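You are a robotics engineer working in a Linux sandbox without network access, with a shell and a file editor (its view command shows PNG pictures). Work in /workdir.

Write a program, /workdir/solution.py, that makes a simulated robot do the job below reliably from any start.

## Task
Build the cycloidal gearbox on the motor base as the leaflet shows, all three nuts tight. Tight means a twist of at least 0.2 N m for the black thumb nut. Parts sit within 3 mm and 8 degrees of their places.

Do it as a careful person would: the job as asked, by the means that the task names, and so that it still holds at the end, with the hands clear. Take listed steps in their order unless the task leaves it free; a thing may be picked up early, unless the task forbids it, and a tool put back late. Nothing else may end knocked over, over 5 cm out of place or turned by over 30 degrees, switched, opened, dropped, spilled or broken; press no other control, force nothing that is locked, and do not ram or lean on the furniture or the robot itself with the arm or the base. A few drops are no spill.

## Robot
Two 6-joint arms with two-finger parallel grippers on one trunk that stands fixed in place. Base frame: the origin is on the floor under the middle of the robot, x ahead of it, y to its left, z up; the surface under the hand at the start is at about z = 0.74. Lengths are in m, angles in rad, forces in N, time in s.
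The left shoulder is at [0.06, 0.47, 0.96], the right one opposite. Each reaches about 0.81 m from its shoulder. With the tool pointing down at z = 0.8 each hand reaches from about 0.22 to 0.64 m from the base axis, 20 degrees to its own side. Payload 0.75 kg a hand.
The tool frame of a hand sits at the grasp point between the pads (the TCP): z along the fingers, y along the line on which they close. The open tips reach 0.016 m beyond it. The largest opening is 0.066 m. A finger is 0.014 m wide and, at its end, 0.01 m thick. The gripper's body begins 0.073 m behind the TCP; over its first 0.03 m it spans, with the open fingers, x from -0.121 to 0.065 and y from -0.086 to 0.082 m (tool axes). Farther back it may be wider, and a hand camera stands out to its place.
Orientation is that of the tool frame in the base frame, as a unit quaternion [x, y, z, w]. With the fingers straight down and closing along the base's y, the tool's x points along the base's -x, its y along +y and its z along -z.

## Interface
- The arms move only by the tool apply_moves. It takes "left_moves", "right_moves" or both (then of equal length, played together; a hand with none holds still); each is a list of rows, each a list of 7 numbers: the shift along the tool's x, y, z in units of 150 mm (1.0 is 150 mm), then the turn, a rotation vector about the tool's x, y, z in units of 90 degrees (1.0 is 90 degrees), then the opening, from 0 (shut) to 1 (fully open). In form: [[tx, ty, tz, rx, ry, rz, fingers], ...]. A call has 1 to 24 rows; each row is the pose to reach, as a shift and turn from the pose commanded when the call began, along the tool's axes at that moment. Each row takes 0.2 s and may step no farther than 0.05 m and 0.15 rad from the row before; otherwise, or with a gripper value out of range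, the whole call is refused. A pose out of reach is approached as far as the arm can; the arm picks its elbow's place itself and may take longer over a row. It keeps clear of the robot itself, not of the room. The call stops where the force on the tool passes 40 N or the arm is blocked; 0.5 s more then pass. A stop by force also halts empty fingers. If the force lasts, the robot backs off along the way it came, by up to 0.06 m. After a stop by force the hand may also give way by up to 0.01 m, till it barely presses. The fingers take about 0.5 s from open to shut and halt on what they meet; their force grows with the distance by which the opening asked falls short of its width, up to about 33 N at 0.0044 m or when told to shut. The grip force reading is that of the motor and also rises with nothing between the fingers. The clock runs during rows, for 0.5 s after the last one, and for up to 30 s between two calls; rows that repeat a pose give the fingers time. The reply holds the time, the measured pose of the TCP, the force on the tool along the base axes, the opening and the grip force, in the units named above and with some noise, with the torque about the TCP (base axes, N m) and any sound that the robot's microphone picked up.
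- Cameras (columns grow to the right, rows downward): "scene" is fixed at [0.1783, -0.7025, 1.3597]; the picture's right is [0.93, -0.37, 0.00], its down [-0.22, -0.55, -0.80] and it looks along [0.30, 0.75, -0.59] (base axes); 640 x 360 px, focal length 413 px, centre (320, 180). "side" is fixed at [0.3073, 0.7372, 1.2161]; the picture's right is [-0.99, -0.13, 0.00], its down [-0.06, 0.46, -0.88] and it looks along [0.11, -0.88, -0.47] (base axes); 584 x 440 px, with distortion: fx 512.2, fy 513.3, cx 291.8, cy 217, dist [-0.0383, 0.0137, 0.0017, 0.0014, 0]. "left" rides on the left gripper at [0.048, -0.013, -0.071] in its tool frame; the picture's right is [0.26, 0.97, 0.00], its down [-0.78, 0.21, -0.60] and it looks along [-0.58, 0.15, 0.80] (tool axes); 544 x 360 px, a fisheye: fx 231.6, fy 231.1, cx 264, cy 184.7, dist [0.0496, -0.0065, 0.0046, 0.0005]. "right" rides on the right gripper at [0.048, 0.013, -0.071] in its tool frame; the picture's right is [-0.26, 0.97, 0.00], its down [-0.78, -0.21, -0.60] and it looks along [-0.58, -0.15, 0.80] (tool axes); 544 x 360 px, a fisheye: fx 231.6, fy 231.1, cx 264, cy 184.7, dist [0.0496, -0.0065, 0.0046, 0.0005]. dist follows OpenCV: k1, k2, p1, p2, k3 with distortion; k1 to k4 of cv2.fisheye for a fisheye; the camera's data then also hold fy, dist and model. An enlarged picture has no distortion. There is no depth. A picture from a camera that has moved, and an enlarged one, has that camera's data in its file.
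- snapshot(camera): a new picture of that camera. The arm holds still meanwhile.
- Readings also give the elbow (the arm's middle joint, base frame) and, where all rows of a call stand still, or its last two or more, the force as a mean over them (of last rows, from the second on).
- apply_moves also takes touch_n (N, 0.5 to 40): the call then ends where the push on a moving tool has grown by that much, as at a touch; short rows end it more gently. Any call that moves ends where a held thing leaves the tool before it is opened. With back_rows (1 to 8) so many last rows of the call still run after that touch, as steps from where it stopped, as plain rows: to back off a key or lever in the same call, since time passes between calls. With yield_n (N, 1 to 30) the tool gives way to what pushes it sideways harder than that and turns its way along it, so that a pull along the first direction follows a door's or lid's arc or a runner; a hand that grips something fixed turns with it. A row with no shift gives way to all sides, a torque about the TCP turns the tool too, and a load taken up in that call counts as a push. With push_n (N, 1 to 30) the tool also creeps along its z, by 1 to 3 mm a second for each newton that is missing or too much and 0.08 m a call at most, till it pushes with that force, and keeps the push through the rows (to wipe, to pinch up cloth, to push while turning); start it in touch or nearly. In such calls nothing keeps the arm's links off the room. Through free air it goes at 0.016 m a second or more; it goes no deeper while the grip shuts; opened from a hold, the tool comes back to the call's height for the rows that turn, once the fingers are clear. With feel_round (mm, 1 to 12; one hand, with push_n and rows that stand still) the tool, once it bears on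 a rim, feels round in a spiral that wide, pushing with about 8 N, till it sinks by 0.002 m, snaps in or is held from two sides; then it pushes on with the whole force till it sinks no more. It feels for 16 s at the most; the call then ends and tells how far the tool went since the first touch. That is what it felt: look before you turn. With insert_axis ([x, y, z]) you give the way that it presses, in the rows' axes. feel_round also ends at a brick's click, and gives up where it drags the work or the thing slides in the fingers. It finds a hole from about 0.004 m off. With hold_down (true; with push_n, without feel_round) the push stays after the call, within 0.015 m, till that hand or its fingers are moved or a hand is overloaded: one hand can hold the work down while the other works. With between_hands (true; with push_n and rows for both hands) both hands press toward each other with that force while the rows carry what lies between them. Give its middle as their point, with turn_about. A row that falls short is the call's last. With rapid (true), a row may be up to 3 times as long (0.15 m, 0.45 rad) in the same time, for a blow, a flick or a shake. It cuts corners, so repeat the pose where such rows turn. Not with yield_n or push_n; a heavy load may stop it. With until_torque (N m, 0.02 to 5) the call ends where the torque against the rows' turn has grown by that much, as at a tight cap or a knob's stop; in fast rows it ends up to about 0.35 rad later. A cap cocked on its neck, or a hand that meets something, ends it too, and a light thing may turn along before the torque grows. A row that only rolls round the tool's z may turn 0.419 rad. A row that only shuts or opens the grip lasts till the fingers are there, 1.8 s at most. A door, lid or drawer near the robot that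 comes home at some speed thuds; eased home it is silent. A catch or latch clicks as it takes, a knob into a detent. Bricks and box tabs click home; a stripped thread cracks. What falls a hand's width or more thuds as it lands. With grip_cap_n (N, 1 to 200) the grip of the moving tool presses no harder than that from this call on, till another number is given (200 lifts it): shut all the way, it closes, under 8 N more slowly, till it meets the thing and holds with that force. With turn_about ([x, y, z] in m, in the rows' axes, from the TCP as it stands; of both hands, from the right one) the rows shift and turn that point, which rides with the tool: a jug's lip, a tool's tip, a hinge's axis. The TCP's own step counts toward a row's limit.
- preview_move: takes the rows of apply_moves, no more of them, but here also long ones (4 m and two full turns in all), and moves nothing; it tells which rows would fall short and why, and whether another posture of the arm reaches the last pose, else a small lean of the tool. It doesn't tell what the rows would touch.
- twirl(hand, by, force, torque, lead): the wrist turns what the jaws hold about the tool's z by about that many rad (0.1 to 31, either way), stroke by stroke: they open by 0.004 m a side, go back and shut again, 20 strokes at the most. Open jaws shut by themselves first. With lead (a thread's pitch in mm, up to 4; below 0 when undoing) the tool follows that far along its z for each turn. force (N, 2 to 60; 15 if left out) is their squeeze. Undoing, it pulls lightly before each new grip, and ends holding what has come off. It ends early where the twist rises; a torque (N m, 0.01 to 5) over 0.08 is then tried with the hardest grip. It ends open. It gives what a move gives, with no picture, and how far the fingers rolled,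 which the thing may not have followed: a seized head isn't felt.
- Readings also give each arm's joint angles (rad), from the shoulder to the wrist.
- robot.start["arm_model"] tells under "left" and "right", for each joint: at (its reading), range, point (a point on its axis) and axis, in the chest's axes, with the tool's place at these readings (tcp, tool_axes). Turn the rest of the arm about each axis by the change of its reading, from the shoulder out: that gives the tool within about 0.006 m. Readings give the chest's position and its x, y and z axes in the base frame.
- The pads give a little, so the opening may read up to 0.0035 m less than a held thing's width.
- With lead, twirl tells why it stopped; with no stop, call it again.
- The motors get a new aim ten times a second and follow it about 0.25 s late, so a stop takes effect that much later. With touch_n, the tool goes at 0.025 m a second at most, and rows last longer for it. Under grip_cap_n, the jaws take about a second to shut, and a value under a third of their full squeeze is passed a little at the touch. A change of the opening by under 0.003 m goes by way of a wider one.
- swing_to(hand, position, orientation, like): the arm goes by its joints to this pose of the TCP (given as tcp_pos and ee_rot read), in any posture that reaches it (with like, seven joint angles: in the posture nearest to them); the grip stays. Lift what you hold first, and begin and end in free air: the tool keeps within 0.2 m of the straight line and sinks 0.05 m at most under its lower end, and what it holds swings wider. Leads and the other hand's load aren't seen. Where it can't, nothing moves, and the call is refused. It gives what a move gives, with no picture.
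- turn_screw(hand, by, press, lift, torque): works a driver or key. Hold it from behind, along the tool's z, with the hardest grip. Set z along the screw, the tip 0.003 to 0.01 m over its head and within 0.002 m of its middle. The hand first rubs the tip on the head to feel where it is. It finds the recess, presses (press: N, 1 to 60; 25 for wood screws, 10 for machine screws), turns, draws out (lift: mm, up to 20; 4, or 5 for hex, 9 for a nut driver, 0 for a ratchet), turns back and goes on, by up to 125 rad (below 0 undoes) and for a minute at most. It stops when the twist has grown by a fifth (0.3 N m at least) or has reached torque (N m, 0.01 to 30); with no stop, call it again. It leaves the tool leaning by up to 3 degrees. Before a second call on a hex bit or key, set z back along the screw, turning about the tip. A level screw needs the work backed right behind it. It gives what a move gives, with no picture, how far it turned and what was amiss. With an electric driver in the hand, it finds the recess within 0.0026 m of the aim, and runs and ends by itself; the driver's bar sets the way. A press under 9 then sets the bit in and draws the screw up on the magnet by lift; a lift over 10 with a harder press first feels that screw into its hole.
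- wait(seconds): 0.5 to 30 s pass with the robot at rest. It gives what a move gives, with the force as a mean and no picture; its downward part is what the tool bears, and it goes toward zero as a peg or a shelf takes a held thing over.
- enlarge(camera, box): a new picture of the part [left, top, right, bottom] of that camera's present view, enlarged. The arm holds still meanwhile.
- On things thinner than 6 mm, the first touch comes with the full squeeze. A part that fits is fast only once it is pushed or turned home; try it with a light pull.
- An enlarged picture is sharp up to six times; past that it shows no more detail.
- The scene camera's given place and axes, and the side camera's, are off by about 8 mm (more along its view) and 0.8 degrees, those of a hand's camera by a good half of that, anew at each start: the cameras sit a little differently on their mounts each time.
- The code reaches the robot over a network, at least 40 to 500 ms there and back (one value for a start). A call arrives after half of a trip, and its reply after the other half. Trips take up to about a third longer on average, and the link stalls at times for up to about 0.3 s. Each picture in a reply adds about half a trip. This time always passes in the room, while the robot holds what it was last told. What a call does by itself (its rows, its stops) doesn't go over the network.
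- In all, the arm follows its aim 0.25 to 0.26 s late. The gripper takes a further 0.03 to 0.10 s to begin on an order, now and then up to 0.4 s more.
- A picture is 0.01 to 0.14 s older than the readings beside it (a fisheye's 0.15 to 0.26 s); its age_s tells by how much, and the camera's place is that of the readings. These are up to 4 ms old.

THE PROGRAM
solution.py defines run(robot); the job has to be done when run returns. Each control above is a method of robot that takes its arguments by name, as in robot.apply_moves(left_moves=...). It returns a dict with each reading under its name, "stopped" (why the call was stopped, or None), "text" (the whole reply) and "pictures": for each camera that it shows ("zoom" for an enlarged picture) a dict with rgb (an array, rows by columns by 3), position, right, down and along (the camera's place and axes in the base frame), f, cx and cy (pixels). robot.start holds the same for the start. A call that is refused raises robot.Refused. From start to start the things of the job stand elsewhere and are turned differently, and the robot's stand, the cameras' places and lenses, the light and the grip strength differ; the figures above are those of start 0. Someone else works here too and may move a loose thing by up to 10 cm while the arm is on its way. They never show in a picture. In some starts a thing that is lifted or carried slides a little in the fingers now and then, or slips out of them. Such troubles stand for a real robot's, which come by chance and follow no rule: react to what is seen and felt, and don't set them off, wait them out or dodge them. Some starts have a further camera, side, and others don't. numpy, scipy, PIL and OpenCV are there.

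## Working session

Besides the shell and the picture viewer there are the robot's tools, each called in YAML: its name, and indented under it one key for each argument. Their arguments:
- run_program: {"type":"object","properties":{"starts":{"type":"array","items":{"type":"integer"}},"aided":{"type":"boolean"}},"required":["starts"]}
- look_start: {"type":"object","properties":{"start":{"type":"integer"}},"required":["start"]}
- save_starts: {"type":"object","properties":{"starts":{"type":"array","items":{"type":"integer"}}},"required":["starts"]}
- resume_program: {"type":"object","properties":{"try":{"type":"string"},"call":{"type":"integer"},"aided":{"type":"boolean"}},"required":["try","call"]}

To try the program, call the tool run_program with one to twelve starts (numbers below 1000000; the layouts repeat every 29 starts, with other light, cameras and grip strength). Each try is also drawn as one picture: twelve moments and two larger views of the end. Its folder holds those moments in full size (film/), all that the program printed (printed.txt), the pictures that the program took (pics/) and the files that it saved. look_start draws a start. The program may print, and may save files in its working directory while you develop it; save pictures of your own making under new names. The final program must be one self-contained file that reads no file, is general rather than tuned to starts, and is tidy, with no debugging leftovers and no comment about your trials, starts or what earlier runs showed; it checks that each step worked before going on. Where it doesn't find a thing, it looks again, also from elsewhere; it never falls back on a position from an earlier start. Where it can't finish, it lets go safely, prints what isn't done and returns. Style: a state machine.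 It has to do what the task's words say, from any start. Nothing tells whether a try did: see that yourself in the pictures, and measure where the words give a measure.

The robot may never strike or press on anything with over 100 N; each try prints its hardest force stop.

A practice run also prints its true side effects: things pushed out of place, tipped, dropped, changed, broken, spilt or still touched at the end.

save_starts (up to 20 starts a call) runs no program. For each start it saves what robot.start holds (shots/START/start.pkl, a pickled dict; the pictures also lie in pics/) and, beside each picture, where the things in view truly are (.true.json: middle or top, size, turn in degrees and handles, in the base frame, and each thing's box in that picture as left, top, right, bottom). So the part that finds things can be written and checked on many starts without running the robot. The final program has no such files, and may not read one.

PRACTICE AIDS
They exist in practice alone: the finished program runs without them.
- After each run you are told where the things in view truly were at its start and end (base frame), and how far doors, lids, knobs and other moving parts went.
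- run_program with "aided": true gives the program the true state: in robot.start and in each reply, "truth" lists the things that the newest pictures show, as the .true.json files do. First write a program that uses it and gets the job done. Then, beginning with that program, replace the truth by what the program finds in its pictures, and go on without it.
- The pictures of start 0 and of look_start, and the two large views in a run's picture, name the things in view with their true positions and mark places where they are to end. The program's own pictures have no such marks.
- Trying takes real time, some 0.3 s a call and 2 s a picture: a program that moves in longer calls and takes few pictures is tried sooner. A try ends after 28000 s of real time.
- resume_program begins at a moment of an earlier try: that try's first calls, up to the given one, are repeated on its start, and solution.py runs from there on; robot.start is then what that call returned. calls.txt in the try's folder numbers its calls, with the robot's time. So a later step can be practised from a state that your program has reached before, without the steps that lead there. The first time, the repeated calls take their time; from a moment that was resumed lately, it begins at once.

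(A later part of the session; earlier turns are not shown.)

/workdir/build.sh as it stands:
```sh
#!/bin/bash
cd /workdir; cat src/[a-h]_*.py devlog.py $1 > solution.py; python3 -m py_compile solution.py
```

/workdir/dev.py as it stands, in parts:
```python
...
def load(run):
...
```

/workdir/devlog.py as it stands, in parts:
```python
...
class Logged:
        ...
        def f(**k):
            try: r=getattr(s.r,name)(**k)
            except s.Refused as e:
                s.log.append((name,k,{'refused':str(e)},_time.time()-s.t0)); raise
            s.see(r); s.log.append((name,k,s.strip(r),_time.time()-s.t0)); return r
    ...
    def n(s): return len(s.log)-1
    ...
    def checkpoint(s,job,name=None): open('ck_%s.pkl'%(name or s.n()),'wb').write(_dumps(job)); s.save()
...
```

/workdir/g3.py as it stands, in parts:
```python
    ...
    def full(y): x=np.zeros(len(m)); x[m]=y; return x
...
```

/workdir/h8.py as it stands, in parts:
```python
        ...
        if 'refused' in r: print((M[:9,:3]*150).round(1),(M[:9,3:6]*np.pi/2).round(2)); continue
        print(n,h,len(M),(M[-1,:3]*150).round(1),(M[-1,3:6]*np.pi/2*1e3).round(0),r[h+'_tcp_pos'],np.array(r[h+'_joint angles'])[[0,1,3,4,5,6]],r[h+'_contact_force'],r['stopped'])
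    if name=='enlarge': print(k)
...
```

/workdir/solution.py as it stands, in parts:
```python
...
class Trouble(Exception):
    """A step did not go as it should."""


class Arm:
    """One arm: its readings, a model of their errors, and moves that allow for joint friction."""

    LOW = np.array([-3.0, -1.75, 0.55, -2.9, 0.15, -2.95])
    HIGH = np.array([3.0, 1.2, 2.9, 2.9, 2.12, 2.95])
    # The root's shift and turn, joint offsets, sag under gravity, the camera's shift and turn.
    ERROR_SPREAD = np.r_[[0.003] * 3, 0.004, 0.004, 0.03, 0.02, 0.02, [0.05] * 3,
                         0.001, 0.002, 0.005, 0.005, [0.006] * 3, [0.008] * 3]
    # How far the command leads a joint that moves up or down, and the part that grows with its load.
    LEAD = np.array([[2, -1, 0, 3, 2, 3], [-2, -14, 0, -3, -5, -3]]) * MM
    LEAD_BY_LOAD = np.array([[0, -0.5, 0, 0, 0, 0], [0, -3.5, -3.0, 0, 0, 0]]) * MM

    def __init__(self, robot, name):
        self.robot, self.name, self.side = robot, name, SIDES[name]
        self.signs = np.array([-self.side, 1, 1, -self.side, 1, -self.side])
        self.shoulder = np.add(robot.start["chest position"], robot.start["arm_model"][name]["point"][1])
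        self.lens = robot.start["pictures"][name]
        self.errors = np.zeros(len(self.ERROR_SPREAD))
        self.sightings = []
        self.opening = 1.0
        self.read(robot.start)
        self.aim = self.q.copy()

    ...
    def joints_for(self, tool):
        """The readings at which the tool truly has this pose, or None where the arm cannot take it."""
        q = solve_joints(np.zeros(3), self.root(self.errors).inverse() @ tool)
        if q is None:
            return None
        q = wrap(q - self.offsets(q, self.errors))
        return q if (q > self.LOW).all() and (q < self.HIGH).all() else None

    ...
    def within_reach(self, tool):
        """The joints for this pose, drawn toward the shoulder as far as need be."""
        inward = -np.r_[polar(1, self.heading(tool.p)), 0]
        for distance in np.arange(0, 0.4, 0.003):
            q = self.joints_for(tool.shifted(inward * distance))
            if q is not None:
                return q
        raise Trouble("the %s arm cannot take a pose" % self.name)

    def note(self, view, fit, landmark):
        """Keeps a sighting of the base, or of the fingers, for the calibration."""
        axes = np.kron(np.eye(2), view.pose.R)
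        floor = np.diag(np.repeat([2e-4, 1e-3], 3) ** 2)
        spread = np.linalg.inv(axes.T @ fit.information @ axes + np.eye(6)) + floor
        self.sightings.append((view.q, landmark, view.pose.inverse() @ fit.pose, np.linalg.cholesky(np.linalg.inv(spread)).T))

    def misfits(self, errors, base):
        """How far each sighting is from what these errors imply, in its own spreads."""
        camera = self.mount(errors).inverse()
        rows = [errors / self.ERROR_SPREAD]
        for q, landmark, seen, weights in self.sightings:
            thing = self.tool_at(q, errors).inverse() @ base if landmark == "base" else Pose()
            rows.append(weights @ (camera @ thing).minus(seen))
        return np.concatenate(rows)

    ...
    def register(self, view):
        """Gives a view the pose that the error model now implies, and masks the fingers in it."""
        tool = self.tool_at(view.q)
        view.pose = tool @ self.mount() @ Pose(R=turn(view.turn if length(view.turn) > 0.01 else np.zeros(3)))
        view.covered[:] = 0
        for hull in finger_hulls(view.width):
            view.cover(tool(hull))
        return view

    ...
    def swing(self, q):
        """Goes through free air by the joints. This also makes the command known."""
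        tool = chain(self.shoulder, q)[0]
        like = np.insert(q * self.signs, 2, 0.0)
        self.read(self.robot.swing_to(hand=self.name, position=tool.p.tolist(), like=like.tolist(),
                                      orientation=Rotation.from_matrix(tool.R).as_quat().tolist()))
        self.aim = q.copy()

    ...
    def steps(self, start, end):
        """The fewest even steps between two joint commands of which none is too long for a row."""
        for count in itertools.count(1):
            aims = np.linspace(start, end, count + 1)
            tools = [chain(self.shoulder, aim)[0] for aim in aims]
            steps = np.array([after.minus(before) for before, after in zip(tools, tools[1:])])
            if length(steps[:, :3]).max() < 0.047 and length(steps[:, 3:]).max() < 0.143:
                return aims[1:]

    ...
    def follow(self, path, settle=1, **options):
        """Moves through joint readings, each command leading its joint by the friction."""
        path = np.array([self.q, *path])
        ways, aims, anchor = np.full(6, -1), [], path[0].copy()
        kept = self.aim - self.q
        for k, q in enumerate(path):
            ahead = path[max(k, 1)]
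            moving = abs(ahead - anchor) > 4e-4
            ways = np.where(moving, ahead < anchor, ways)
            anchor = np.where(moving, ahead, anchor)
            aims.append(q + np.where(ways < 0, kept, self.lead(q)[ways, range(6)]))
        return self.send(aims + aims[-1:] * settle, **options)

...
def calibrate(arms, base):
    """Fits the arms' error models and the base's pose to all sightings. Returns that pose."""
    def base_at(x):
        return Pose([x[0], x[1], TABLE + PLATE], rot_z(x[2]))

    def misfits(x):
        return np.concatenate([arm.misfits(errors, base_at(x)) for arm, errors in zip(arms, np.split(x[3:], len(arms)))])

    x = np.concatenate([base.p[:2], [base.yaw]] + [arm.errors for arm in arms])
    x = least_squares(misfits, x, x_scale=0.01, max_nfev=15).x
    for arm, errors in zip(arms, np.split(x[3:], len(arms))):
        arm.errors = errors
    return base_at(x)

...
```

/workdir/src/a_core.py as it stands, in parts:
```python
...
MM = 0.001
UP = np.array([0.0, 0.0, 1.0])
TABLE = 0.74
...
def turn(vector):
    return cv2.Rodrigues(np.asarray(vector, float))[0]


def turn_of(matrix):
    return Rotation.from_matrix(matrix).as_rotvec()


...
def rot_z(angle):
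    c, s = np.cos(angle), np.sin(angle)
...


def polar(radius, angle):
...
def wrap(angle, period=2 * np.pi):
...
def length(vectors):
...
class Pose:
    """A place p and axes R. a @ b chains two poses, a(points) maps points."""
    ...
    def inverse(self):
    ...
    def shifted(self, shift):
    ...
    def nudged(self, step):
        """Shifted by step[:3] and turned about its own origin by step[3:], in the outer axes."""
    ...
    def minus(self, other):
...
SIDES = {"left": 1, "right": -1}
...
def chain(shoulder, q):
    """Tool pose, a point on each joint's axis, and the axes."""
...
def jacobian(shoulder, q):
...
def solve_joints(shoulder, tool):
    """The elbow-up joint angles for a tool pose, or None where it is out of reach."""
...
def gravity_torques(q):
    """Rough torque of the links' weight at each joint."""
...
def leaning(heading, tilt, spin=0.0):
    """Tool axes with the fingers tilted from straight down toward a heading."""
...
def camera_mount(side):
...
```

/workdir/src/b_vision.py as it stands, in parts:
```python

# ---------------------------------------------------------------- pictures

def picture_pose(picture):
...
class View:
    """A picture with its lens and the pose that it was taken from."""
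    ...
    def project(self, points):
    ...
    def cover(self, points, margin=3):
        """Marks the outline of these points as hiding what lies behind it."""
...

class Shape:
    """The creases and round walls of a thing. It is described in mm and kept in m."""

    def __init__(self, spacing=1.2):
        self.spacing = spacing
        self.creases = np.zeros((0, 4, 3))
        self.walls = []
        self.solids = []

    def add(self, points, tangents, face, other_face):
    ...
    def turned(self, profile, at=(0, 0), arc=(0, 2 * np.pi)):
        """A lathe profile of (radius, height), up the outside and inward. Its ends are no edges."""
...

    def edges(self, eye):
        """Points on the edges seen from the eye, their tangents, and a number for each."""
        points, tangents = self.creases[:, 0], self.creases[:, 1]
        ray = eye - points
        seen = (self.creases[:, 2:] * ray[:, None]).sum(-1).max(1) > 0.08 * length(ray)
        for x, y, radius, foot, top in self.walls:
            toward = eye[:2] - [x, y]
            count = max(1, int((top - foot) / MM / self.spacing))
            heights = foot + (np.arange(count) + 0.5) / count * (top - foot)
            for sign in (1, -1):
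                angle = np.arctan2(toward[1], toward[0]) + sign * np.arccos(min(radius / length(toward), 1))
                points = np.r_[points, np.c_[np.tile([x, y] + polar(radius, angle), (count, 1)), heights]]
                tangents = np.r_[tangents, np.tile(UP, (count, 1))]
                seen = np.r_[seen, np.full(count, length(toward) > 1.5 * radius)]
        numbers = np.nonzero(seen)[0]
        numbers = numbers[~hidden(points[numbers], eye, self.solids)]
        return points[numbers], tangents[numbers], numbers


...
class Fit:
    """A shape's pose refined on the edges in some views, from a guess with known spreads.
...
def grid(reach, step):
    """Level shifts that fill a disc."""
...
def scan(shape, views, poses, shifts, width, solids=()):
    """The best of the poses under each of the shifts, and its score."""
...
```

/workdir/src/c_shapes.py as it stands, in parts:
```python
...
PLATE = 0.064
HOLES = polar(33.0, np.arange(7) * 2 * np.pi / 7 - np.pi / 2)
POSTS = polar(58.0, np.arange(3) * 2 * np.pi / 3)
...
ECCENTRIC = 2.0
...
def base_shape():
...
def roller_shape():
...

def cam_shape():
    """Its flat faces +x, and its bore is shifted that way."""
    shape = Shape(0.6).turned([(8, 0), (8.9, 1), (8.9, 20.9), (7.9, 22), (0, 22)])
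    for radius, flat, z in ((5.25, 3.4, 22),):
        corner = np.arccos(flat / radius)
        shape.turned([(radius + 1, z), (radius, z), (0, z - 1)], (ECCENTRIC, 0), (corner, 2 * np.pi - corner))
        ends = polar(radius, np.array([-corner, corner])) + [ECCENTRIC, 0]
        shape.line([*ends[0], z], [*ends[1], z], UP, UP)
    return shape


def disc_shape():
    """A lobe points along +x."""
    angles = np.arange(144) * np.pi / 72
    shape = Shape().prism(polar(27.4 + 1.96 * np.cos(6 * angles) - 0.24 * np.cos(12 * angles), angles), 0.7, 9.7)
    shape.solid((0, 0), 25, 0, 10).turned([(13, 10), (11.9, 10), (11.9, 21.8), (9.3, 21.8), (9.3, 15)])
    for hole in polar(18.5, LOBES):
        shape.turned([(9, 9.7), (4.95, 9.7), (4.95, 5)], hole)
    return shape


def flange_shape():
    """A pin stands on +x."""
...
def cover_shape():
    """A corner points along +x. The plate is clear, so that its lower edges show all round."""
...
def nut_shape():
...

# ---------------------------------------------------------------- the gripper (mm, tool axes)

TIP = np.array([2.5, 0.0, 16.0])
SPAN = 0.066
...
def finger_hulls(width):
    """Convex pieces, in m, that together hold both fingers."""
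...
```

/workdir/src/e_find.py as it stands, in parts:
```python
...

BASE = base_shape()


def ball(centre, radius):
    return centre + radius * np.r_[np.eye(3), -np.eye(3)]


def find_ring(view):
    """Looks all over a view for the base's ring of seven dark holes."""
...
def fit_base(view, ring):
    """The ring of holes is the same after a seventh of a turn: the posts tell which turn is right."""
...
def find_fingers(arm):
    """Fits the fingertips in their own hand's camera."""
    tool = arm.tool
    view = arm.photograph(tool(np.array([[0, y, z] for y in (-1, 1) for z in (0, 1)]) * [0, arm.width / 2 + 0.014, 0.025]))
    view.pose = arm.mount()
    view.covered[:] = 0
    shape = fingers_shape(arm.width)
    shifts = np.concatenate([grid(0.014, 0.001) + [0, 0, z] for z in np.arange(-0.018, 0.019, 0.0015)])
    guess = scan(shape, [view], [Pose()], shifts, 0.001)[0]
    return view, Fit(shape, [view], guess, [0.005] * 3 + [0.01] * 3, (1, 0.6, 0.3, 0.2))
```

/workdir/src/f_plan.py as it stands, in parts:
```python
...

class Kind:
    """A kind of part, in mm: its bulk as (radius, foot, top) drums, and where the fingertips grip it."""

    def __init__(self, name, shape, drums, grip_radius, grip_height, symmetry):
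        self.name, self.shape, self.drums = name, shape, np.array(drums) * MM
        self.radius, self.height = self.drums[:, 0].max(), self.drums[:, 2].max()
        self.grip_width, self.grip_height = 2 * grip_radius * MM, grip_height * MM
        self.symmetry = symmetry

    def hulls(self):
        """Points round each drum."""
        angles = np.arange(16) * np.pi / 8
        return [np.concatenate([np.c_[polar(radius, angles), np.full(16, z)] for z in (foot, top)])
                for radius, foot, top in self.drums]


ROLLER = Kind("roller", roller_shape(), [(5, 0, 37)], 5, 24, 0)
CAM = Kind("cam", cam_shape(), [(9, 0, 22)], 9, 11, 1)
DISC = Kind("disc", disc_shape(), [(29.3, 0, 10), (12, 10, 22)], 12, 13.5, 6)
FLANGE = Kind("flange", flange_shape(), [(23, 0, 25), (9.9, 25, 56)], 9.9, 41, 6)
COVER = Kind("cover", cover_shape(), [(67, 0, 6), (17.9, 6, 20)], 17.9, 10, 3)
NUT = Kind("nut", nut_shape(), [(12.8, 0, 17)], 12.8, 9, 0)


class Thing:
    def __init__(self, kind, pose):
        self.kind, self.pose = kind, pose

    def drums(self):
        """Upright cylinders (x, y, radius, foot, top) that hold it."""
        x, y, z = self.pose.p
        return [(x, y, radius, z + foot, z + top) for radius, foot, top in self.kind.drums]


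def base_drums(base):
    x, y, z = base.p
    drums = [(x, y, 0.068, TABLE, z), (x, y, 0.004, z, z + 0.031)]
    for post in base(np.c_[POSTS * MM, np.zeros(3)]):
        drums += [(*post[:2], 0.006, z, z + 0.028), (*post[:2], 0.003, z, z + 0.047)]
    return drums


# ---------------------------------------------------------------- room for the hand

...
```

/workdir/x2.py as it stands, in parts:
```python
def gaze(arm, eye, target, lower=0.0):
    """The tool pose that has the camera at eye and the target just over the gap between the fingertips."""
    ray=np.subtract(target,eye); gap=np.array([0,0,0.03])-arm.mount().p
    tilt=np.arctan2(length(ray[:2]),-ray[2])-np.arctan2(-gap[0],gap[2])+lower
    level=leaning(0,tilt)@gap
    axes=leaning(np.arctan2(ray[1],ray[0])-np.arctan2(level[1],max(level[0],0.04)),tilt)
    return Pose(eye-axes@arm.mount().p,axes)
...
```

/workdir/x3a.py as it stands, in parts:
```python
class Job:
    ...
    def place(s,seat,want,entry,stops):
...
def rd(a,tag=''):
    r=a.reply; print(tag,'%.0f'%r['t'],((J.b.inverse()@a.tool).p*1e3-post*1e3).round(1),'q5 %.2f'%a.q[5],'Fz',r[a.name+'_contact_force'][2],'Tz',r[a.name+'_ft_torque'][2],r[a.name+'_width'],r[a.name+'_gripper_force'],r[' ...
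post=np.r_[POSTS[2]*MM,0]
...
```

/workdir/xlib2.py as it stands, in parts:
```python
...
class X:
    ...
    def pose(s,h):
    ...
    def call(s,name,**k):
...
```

```bash
cd /workdir && cp -r src old/src_ctx4 && python3 - <<'E'
s=open('src/b_vision.py').read()
s=s.replace('''    def edges(self, eye):''','''    def include(self, other, pose):
        """Takes in another shape that stands upright at a pose."""
        creases = other.creases @ pose.R.T
        creases[:, 0] += pose.p
        self.creases = np.concatenate([self.creases, creases])
        self.walls += placed(other.walls, pose)
        self.solids += placed(other.solids, pose)
        return self

    def edges(self, eye):''')
s=s.replace('''class Shape:''','''def placed(cylinders, pose):
    """Upright cylinders, moved to a pose."""
    return [np.r_[pose([x, y, 0])[:2], radius, pose.p[2] + foot, pose.p[2] + top] for x, y, radius, foot, top in cylinders]


class Shape:''')
open('src/b_vision.py','w').write(s)

s=open('src/c_shapes.py').read()
a=s.index('def cam_shape'); b=s.index('def disc_shape')
s=s[:a]+'''def cam_shape():
    """The flat of its bore faces +x, and the bore is shifted that way."""
    shape = Shape(0.6).turned([(8, 0), (8.9, 1), (8.9, 20.9), (7.9, 22), (0, 22)])
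    corner = np.arccos(3.4 / 5.25)
    ends = polar(5.25, np.array([-corner, corner])) + [ECCENTRIC, 0]
    shape.turned([(7, 22), (5.25, 22), (0, 21)], (ECCENTRIC, 0), (corner, 2 * np.pi - corner))
    return shape.line([*ends[0], 22], [*ends[1], 22], UP, UP)


'''+s[b:]
a=s.index('# ---------------------------------------------------------------- the gripper')
s=s[:a]+'''class Kind:
    """A kind of part. Given in mm: its bulk as (radius, foot, top) drums, and where the fingertips grip it.

    symmetry is how many of its turns look alike, 0 for a round part."""

    def __init__(self, name, shape, drums, grip_radius, grip_height, symmetry):
        self.name, self.shape, self.symmetry = name, shape, symmetry
        self.drums = np.array([(0, 0, *drum) for drum in drums]) * MM
        self.radius, self.height = self.drums[:, 2].max(), self.drums[:, 4].max()
        self.grip_width, self.grip_height = 2 * grip_radius * MM, grip_height * MM
        self.size = max(self.radius, self.height / 2)

    def hulls(self):
        """Points round each drum."""
        angles = np.arange(16) * np.pi / 8
        return [np.concatenate([np.c_[polar(radius, angles), np.full(16, z)] for z in (foot, top)])
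                for _, _, radius, foot, top in self.drums]

    def middle(self, pose):
        return pose(UP * self.height / 2)

    def turns(self, angle):
        """All turns that have the same effect as this one."""
        count = self.symmetry or 36
        return angle + np.arange(count) * 2 * np.pi / count

    def spins(self, step):
        """Turns about its axis that show it in every way."""
        return [Pose(R=rot_z(angle)) for angle in np.arange(0, 2 * np.pi / (self.symmetry or 1000), step)]


BASE = base_shape()
CAM = Kind("cam", cam_shape(), [(9, 0, 22)], 9, 11, 1)
ROLLER = Kind("roller", roller_shape(), [(5, 0, 37)], 5, 24, 0)
DISC = Kind("disc", disc_shape(), [(29.3, 0, 10), (12, 10, 22)], 12, 13.5, 6)
FLANGE = Kind("flange", flange_shape(), [(23, 0, 25), (10, 25, 56)], 10, 41, 6)
COVER = Kind("cover", cover_shape(), [(68, 0, 6), (18, 6, 20)], 18, 10, 3)
NUT = Kind("nut", nut_shape(), [(13, 0, 16.5)], 13, 8, 0)


class Thing:
    """A part that is not built in yet."""

    def __init__(self, kind, pose):
        self.kind, self.pose = kind, pose


class Seat:
    """Where a part belongs on the base. entry is the height in mm at which it first meets something."""

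    def __init__(self, kind, place, height, entry, yaw=0.0):
        self.kind, self.entry = kind, entry * MM
        self.pose = Pose(np.r_[place, height] * MM, rot_z(yaw))


NUT_LOOSE, NUT_HOME, PITCH = 40, 34, 1.0


def leaflet_steps():
    """The seats in the leaflet's order. Within a step the order is free."""
    return [[Seat(CAM, (0, -ECCENTRIC), 0, 31, np.pi / 2)],
            [Seat(ROLLER, hole, -10, 0) for hole in HOLES],
            [Seat(DISC, (0, -ECCENTRIC), 0, 27)],
            [Seat(FLANGE, (0, 0), 2, 22)],
            [Seat(COVER, (0, 0), 28, 58)],
            [Seat(NUT, post, NUT_LOOSE, 47) for post in POSTS]]


def base_drums(base):
    drums = [(0, 0, 68, -PLATE / MM, 0), (0, 0, 4, 0, 31)]
    drums += [(*post, radius, 0, top) for post in POSTS for radius, top in ((6, 28), (3, 47))]
    return placed(np.array(drums) * MM, base)


'''+s[a:]
s=s.replace("TIP = np.array([2.5, 0.0, 16.0])","TIP = np.array([2.0, 0.0, 16.0])")
open('src/c_shapes.py','w').write(s)
E
cat > src/d_arm.py <<'E'


# ---------------------------------------------------------------- one arm

class Trouble(Exception):
    """A step did not go as it should."""


class Arm:
    """One arm: its readings, a model of their errors, and moves that allow for joint friction."""

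    LOW = np.array([-3.0, -1.75, 0.48, -2.9, 0.1, -2.98])
    HIGH = np.array([3.0, 1.2, 2.9, 2.9, 2.15, 2.98])
    # The root's shift and turn, joint offsets, sag under gravity, the camera's shift and turn.
    ERROR_SPREAD = np.r_[[0.003] * 3, 0.004, 0.004, 0.03, 0.02, 0.02, [0.05] * 3,
                         0.001, 0.002, 0.005, 0.005, [0.006] * 3, [0.008] * 3]
    # How far the command leads a joint whose angle grows or shrinks, and the part that grows with its load.
    LEAD = np.array([[2, -1, 0, 3, 2, 3], [-2, -14, 0, -3, -5, -3]]) / 1000
    LEAD_BY_LOAD = np.array([[0, -0.5, 0, 0, 0, 0], [0, -3.5, -3.0, 0, 0, 0]]) / 1000
    CRUISE = 0.94

    def __init__(self, robot, name):
        self.robot, self.name, self.side = robot, name, SIDES[name]
        self.signs = np.array([-self.side, 1, 1, -self.side, 1, -self.side])
        self.shoulder = np.add(robot.start["chest position"], robot.start["arm_model"][name]["point"][1])
        self.lens = robot.start["pictures"][name]
        self.errors = np.zeros(len(self.ERROR_SPREAD))
        self.sightings = []
        self.opening = 1.0
        self.parked = False
        self.read(robot.start)
        self.aim = self.q.copy()

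    # Readings and their errors.

    def read(self, reply):
        """Takes the joint angles from a reply, refined by the more exact reading of the tool's pose."""
        q = np.array(reply[self.name + "_joint angles"])[[0, 1, 3, 4, 5, 6]] * self.signs
        tool = Pose(reply[self.name + "_tcp_pos"], Rotation.from_quat(reply[self.name + "_ee_rot"]).as_matrix())
        weights = np.repeat([6.0, 0.75], 3)
        slopes = jacobian(self.shoulder, q) * weights[:, None]
        gap = tool.minus(chain(self.shoulder, q)[0]) * weights
        self.q = q + np.linalg.solve(slopes.T @ slopes + np.eye(6), slopes.T @ gap)
        self.width = reply[self.name + "_width"]
        self.twist = reply[self.name + "_ft_torque"][2]
        if reply.get("stopped"):
            raise Trouble(reply["stopped"])

    def offsets(self, q, errors):
        return np.r_[0, errors[6:11]] + np.r_[0, errors[11:15], 0] * gravity_torques(q)

    def root(self, errors):
        return Pose(self.shoulder).nudged(errors[:6])

    def tool_at(self, q, errors=None):
        errors = self.errors if errors is None else errors
        return self.root(errors) @ chain(np.zeros(3), q + self.offsets(q, errors))[0]

    def mount(self, errors=None):
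        return camera_mount(self.side).nudged((self.errors if errors is None else errors)[15:])

    @property
    def tool(self):
        return self.tool_at(self.q)

    def joints_for(self, tool):
        """The readings at which the tool truly has this pose, or None where the arm cannot take it."""
        q = solve_joints(np.zeros(3), self.root(self.errors).inverse() @ tool)
        if q is None:
            return None
        q = wrap(q - self.offsets(q, self.errors))
        return q if (q > self.LOW).all() and (q < self.HIGH).all() else None

    def strain(self, tool):
        """How awkward a pose is: without end near a joint's limit or a stretched elbow."""
        q = self.joints_for(tool)
        if q is None or (q < self.LOW + 0.18).any() or (q > self.HIGH - 0.15).any():
            return np.inf
        return 3 * max(0, 0.95 - q[2]) ** 2 + 4 * max(0, 0.6 - q[4]) ** 2 + 0.3 * q[3] ** 2 + 0.03 * q[5] ** 2

    def heading(self, point):
        return np.arctan2(*(point - self.shoulder)[1::-1])

    def within_reach(self, tool):
        """The joints for this pose, drawn toward the shoulder as far as need be."""
        inward = -np.r_[polar(1, self.heading(tool.p)), 0]
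        for distance in np.arange(0, 0.4, 0.003):
            q = self.joints_for(tool.shifted(inward * distance))
            if q is not None:
                return q
        raise Trouble("the %s arm cannot take a pose" % self.name)

    def note(self, view, fit, landmark):
        """Keeps a sighting of the base, or of the fingers, for the calibration."""
        axes = np.kron(np.eye(2), view.pose.R)
        floor = np.diag(np.repeat([2e-4, 1e-3], 3) ** 2)
        spread = np.linalg.inv(axes.T @ fit.information @ axes + np.eye(6)) + floor
        weights = np.linalg.cholesky(np.linalg.inv(spread)).T
        self.sightings.append((view.q, landmark, view.pose.inverse() @ fit.pose, weights))

    def sighted(self, landmark):
        return sum(sighting[1] == landmark for sighting in self.sightings)

    def misfits(self, errors, base):
        """How far each sighting is from what these errors imply, in its own spreads."""
        camera = self.mount(errors).inverse()
        rows = [errors / self.ERROR_SPREAD]
        for q, landmark, seen, weights in self.sightings:
            thing = self.tool_at(q, errors).inverse() @ base if landmark == "base" else Pose()
            rows.append(weights @ (camera @ thing).minus(seen))
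        return np.concatenate(rows)

    # Pictures.

    def photograph(self, centre=None, radius=0.0):
        """The camera's whole view, or an enlargement of a ball."""
        reply = (self.robot.snapshot(camera=self.name) if centre is None
                 else self.robot.enlarge(camera=self.name, box=self.frame(centre, radius)))
        picture, = reply["pictures"].values()
        view = View(picture, Pose())
        view.q, view.width = self.q, self.width
        view.turn = turn_of((chain(self.shoulder, self.q)[0] @ camera_mount(self.side)).R.T @ picture_pose(picture).R)
        return self.register(view)

    def register(self, view):
        """Gives a view the pose that the error model now implies, and masks the fingers in it."""
        tool = self.tool_at(view.q)
        view.pose = tool @ self.mount() @ Pose(R=turn(view.turn if length(view.turn) > 0.01 else np.zeros(3)))
        view.covered[:] = 0
        for hull in finger_hulls(view.width):
            view.cover(tool(hull))
        return view

    def frame(self, centre, radius):
        lens = View(self.lens, self.tool @ self.mount())
        pixels = np.clip(lens.project(centre + radius * np.r_[np.eye(3), -np.eye(3)]), 0, lens.size)
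        low, high = pixels.min(0), pixels.max(0)
        half = min(max((high - low).max() / 2 + 3, 35), 150)
        middle = np.clip((low + high) / 2, half, lens.size - half)
        return [int(v) for v in np.r_[middle - half, middle + half]]

    def gaze(self, eye, target, lower=0.0):
        """The tool pose that has the camera at eye and the target just over the gap between the fingertips."""
        ray, gap = np.subtract(target, eye), UP * 0.03 - self.mount().p
        tilt = np.arctan2(length(ray[:2]), -ray[2]) - np.arctan2(-gap[0], gap[2]) + lower
        level = leaning(0, tilt) @ gap
        return self.eye_at(eye, leaning(np.arctan2(ray[1], ray[0]) - np.arctan2(level[1], max(level[0], 0.04)), tilt))

    def eye_at(self, eye, axes):
        return Pose(eye - axes @ self.mount().p, axes)

    # Commands.

    def play(self, steps, openings, **options):
        """Sends poses, given from the commanded one, as the rows of one call."""
        rows = [[*(step[:3] / 0.15), *(step[3:] / (np.pi / 2)), opening] for step, opening in zip(steps, openings)]
        self.parked, self.opening = False, openings[-1]
        self.read(self.robot.apply_moves(**{self.name + "_moves": np.array(rows).tolist()}, **options))

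    def send(self, aims):
        """Plays joint commands, with rows in between where a step would be too long."""
        aims = np.concatenate([self.divide(last, aim) for last, aim in zip([self.aim, *aims], aims)])
        for batch in np.array_split(aims, -(-len(aims) // 22)):
            start = chain(self.shoulder, self.aim)[0].inverse()
            steps = [(start @ chain(self.shoulder, aim)[0]).minus(Pose()) for aim in batch]
            self.play(steps, [self.opening] * len(steps))
            self.aim = batch[-1]

    def divide(self, start, end):
        """The fewest even steps between two joint commands of which none is too long for a row."""
        for count in itertools.count(1):
            aims = np.linspace(start, end, count + 1)
            tools = [chain(self.shoulder, aim)[0] for aim in aims]
            steps = np.array([after.minus(before) for before, after in zip(tools, tools[1:])])
            if length(steps[:, :3]).max() < 0.047 and length(steps[:, 3:]).max() < 0.143:
                return aims[1:]

    def swing(self, tool):
        """Goes through free air by the joints. This also makes the command known."""
        q = self.within_reach(tool)
        read = chain(self.shoulder, q)[0]
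        self.read(self.robot.swing_to(hand=self.name, position=read.p.tolist(),
                                      orientation=Rotation.from_matrix(read.R).as_quat().tolist(),
                                      like=np.insert(q * self.signs, 2, 0.0).tolist()))
        self.aim = q

    def set_width(self, width, force=200):
        self.play([np.zeros(6)], [min(width / SPAN, 1.0)], grip_cap_n=force)

    def roll(self, angle):
        """Turns the last joint alone."""
        count = int(abs(angle) / 0.41) + 1
        self.play([np.r_[0, 0, 0, 0, 0, angle * (k + 1) / count] for k in range(count)], [self.opening] * count)
        self.aim = self.aim + np.eye(6)[5] * angle

    # Moves.

    def follow(self, path):
        """Moves through joint readings, each command leading its joint by the friction."""
        path = np.array([self.q, *path])
        ways, anchor, aims = np.full(6, -1), self.q, []
        for k, q in enumerate(path):
            toward = path[max(k, 1)]
            moving = abs(toward - anchor) > 4e-4
            ways, anchor = np.where(moving, toward < anchor, ways), np.where(moving, toward, anchor)
            leads = self.LEAD + self.LEAD_BY_LOAD * gravity_torques(q)
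            aims.append(q + np.where(ways < 0, self.aim - self.q, leads[ways, range(6)]))
        self.send(aims + aims[-1:])

    def line(self, start, goal, speed):
        """Joint readings along the straight way between two tool poses, at so many m/s."""
        way = goal.minus(start)
        count = int(max(length(way[:3]), length(way[3:]) * 0.15) / (0.2 * speed)) + 1
        return [self.within_reach(start.nudged(way * (k + 1) / count)) for k in range(count)]

    def go(self, *legs):
        """Moves straight through (pose, speed) legs and returns by how much the last pose was missed."""
        path, start = [], self.tool
        for goal, speed in legs:
            path, start = path + self.line(start, goal, speed), goal
        self.follow(path)
        return self.tool.minus(start)

    def lift(self, height):
        self.go((self.tool.shifted(UP * height), 0.06))

    def travel(self, goal, height=CRUISE):
        """Goes up to a height, across by the joints, and down to a tool pose."""
        def raised(pose):
            return pose.shifted(UP * max(0.0, height - pose.p[2]))

        for _ in range(2):
            path = self.line(self.tool, raised(self.tool), 0.12)
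            end = self.within_reach(raised(goal))
            count = int(max(abs(end - path[-1]) / [0.07, 0.07, 0.08, 0.12, 0.12, 0.13])) + 2
            path += [self.within_reach(raised(self.tool_at(q))) for q in np.linspace(path[-1], end, count)[1:]]
            path += self.line(self.tool_at(path[-1]), goal, 0.1)
            self.follow(path)
            miss = self.tool.minus(self.tool_at(path[-1]))
            if length(miss[:3]) < 0.009 and length(miss[3:]) < 0.05:
                return
            self.withdraw()
        raise Trouble("the %s arm does not arrive" % self.name)

    def withdraw(self):
        """Rises straight up without relying on the command, which is unknown after a stop, and resets it."""
        count = max(1, int((self.CRUISE + 0.02 - self.tool.p[2]) / 0.015))
        self.play([np.r_[UP @ self.tool.R * 0.015 * (k + 1), 0, 0, 0] for k in range(count)], [self.opening] * count)
        self.swing(self.tool.shifted(UP * 0.02))

    def rest_pose(self):
        return Pose([0.26, 0.42 * self.side, 1.06], leaning(-0.2 * self.side, 0))

    def park(self):
        if not self.parked:
            self.travel(self.rest_pose(), 1.0)
            self.parked = True


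def calibrate(arms, base):
    """Fits the arms' error models and the base's pose to all sightings. Returns that pose."""
    def misfits(x):
        return np.concatenate([arm.misfits(errors, standing(x[:2], x[2]))
                               for arm, errors in zip(arms, np.split(x[3:], len(arms)))])

    x = np.concatenate([base.p[:2], [base.yaw]] + [arm.errors for arm in arms])
    x = least_squares(misfits, x, x_scale=0.01, max_nfev=15).x
    for arm, errors in zip(arms, np.split(x[3:], len(arms))):
        arm.errors = errors
    return standing(x[:2], x[2])
E
python3 - <<'E'
s=open('/workdir/src/c_shapes.py').read()
s=s.replace('''def base_drums(base):''','''def standing(place, yaw):
    """The pose of a base that stands on the table."""
    return Pose([place[0], place[1], TABLE + PLATE], rot_z(yaw))


def base_drums(base):''')
open('/workdir/src/c_shapes.py','w').write(s)
s=open('/workdir/src/e_find.py').read()
s=s.replace('''BASE = base_shape()


def ball(centre, radius):
    return centre + radius * np.r_[np.eye(3), -np.eye(3)]


''','')
s=s.replace('''    tool = arm.tool
    view = arm.photograph(tool(np.array([[0, y, z] for y in (-1, 1) for z in (0, 1)]) * [0, arm.width / 2 + 0.014, 0.025]))
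''','''    view = arm.photograph(arm.tool(UP * 0.012), arm.width / 2 + 0.014)
''')
open('/workdir/src/e_find.py','w').write(s.rstrip()+'\n')
s=open('/workdir/src/f_plan.py').read()
s='\n\n'+s[s.index('# ---------------------------------------------------------------- room for the hand'):]
open('/workdir/src/f_plan.py','w').write(s)
E
cat > src/g_job.py <<'E'


# ---------------------------------------------------------------- the job

# Camera places for the left arm, mirrored for the right: to find the base, and from the base to learn the arm's errors.
FIRST_EYES = np.array([[0.2, 0.05, 1.1], [0.26, 0.16, 1.12], [0.24, -0.06, 1.08]])
ROUND_EYES = np.array([[-0.21, 0.19, 0.27], [-0.03, 0.3, 0.27], [0.11, 0.2, 0.26], [-0.13, -0.03, 0.2], [-0.06, 0.13, 0.17]])
# From the middle of the station, with the hand's heading and tilt: to look over the table.
TABLE_EYES = [([-0.11, 0.1, 0.28], 0.0, -0.12), ([0.03, 0.13, 0.28], 0.3, -0.05),
              ([0.08, 0.33, 0.28], -1.4, 0.0), ([-0.04, 0.33, 0.28], -1.7, 0.0)]
SURE = 0.6


class Job:
    """The state machine. Each state is a method that returns the next one."""

    def __init__(self, robot):
        self.robot = robot
        self.arms = [Arm(robot, name) for name in ("right", "left")]
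        self.arm = self.arms[0]
        self.base = self.station = None

    def use(self, arm):
        """Only one arm is over the table at a time."""
        for other in self.arms:
            if other is not arm:
                other.park()
        self.arm = arm

    def learn(self, view, fit, landmark):
        if fit.score > SURE and fit.count > (200 if landmark == "base" else 60):
            self.arm.note(view, fit, landmark)
            if landmark == "base":
                self.base = calibrate(self.arms, self.base or fit.pose)
            else:
                calibrate([self.arm], self.base or Pose())

    def calibrate_arm(self, arm):
        """Finds the base and sights it from all round. Returns the wide views taken on the way."""
        mirror, views = np.array([1, arm.side, 1]), []
        for eye in FIRST_EYES:
            arm.travel(arm.gaze(eye * mirror, self.base.p if self.base else [0.45, -0.03, 0.8], 0.15), 1.0)
            if not arm.sighted("fingers"):
                self.learn(*find_fingers(arm), "fingers")
            views.append(arm.photograph())
            ring = find_ring(views[-1])
            view = arm.photograph(ring.p, 0.075)
            self.learn(view, fit_base(view, ring), "base")
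            if arm.sighted("base"):
                break
        else:
            raise Trouble("the motor base is not found")
        for eye in ROUND_EYES:
            arm.travel(arm.gaze(self.base.p + eye * mirror, self.base.p))
            if arm.sighted("fingers") < 2:
                self.learn(*find_fingers(arm), "fingers")
            views.append(arm.photograph())
            view = arm.photograph(self.base.p, 0.085)
            guess = scan(BASE, [view], [self.base], grid(0.04, 0.003), 0.003)[0]
            guess = Fit(BASE, [view], guess, [0.01] * 3 + [0.05] * 3, (3, 2.5, 2, 1.5, 1, 0.7)).pose
            self.learn(view, Fit(BASE, [view], guess, [0.005] * 3 + [0.03] * 3, (0.7, 0.4, 0.25)), "base")
        if arm.sighted("base") < 4 or not arm.sighted("fingers"):
            raise Trouble("the %s camera does not see well enough" % arm.name)
        return views

    def overlook(self, arm, shift):
        views = []
        arm.opening = 1.0
        for eye, heading, tilt in TABLE_EYES:
            arm.travel(arm.eye_at(self.station + (eye + shift) * [1, arm.side, 1], leaning(heading * arm.side, tilt)))
            views.append(arm.photograph())
        return views
E
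cat > y1.py <<'E'
def main(r):
    j=Job(r); V=[]
    for a in j.arms: a.swing(a.rest_pose()); a.parked=True
    for a in j.arms:
        j.use(a); vs=j.calibrate_arm(a); j.station=j.base.p
        V+=[(a,v) for v in vs+j.overlook(a,np.zeros(3))]
    for a,v in V: a.register(v)
    j.views=[(v.call,v.pose,cv2.imencode('.png',v.covered)[1]) for a,v in V]
    print(j.base.p,np.degrees(j.base.yaw),[(a.sighted('base'),a.sighted('fingers')) for a in j.arms]); r.checkpoint(j)
E
cat >> devlog.py <<'E'
_photo=Arm.photograph
def _photograph(s,*a,**k):
    v=_photo(s,*a,**k); v.call=s.robot.n(); return v
Arm.photograph=_photograph
_learn=Job.learn
def _l(s,v,f,l):
    b=s.base; _learn(s,v,f,l); print(l[0]+'%.2f/%d'%(f.score,f.count),('%.0f'%(length((f.pose.p-b.p))*1e3) if b and l=='base' else ''),end='; ')
Job.learn=_l
E
./build.sh y1.py
```

```text
(no output)
```

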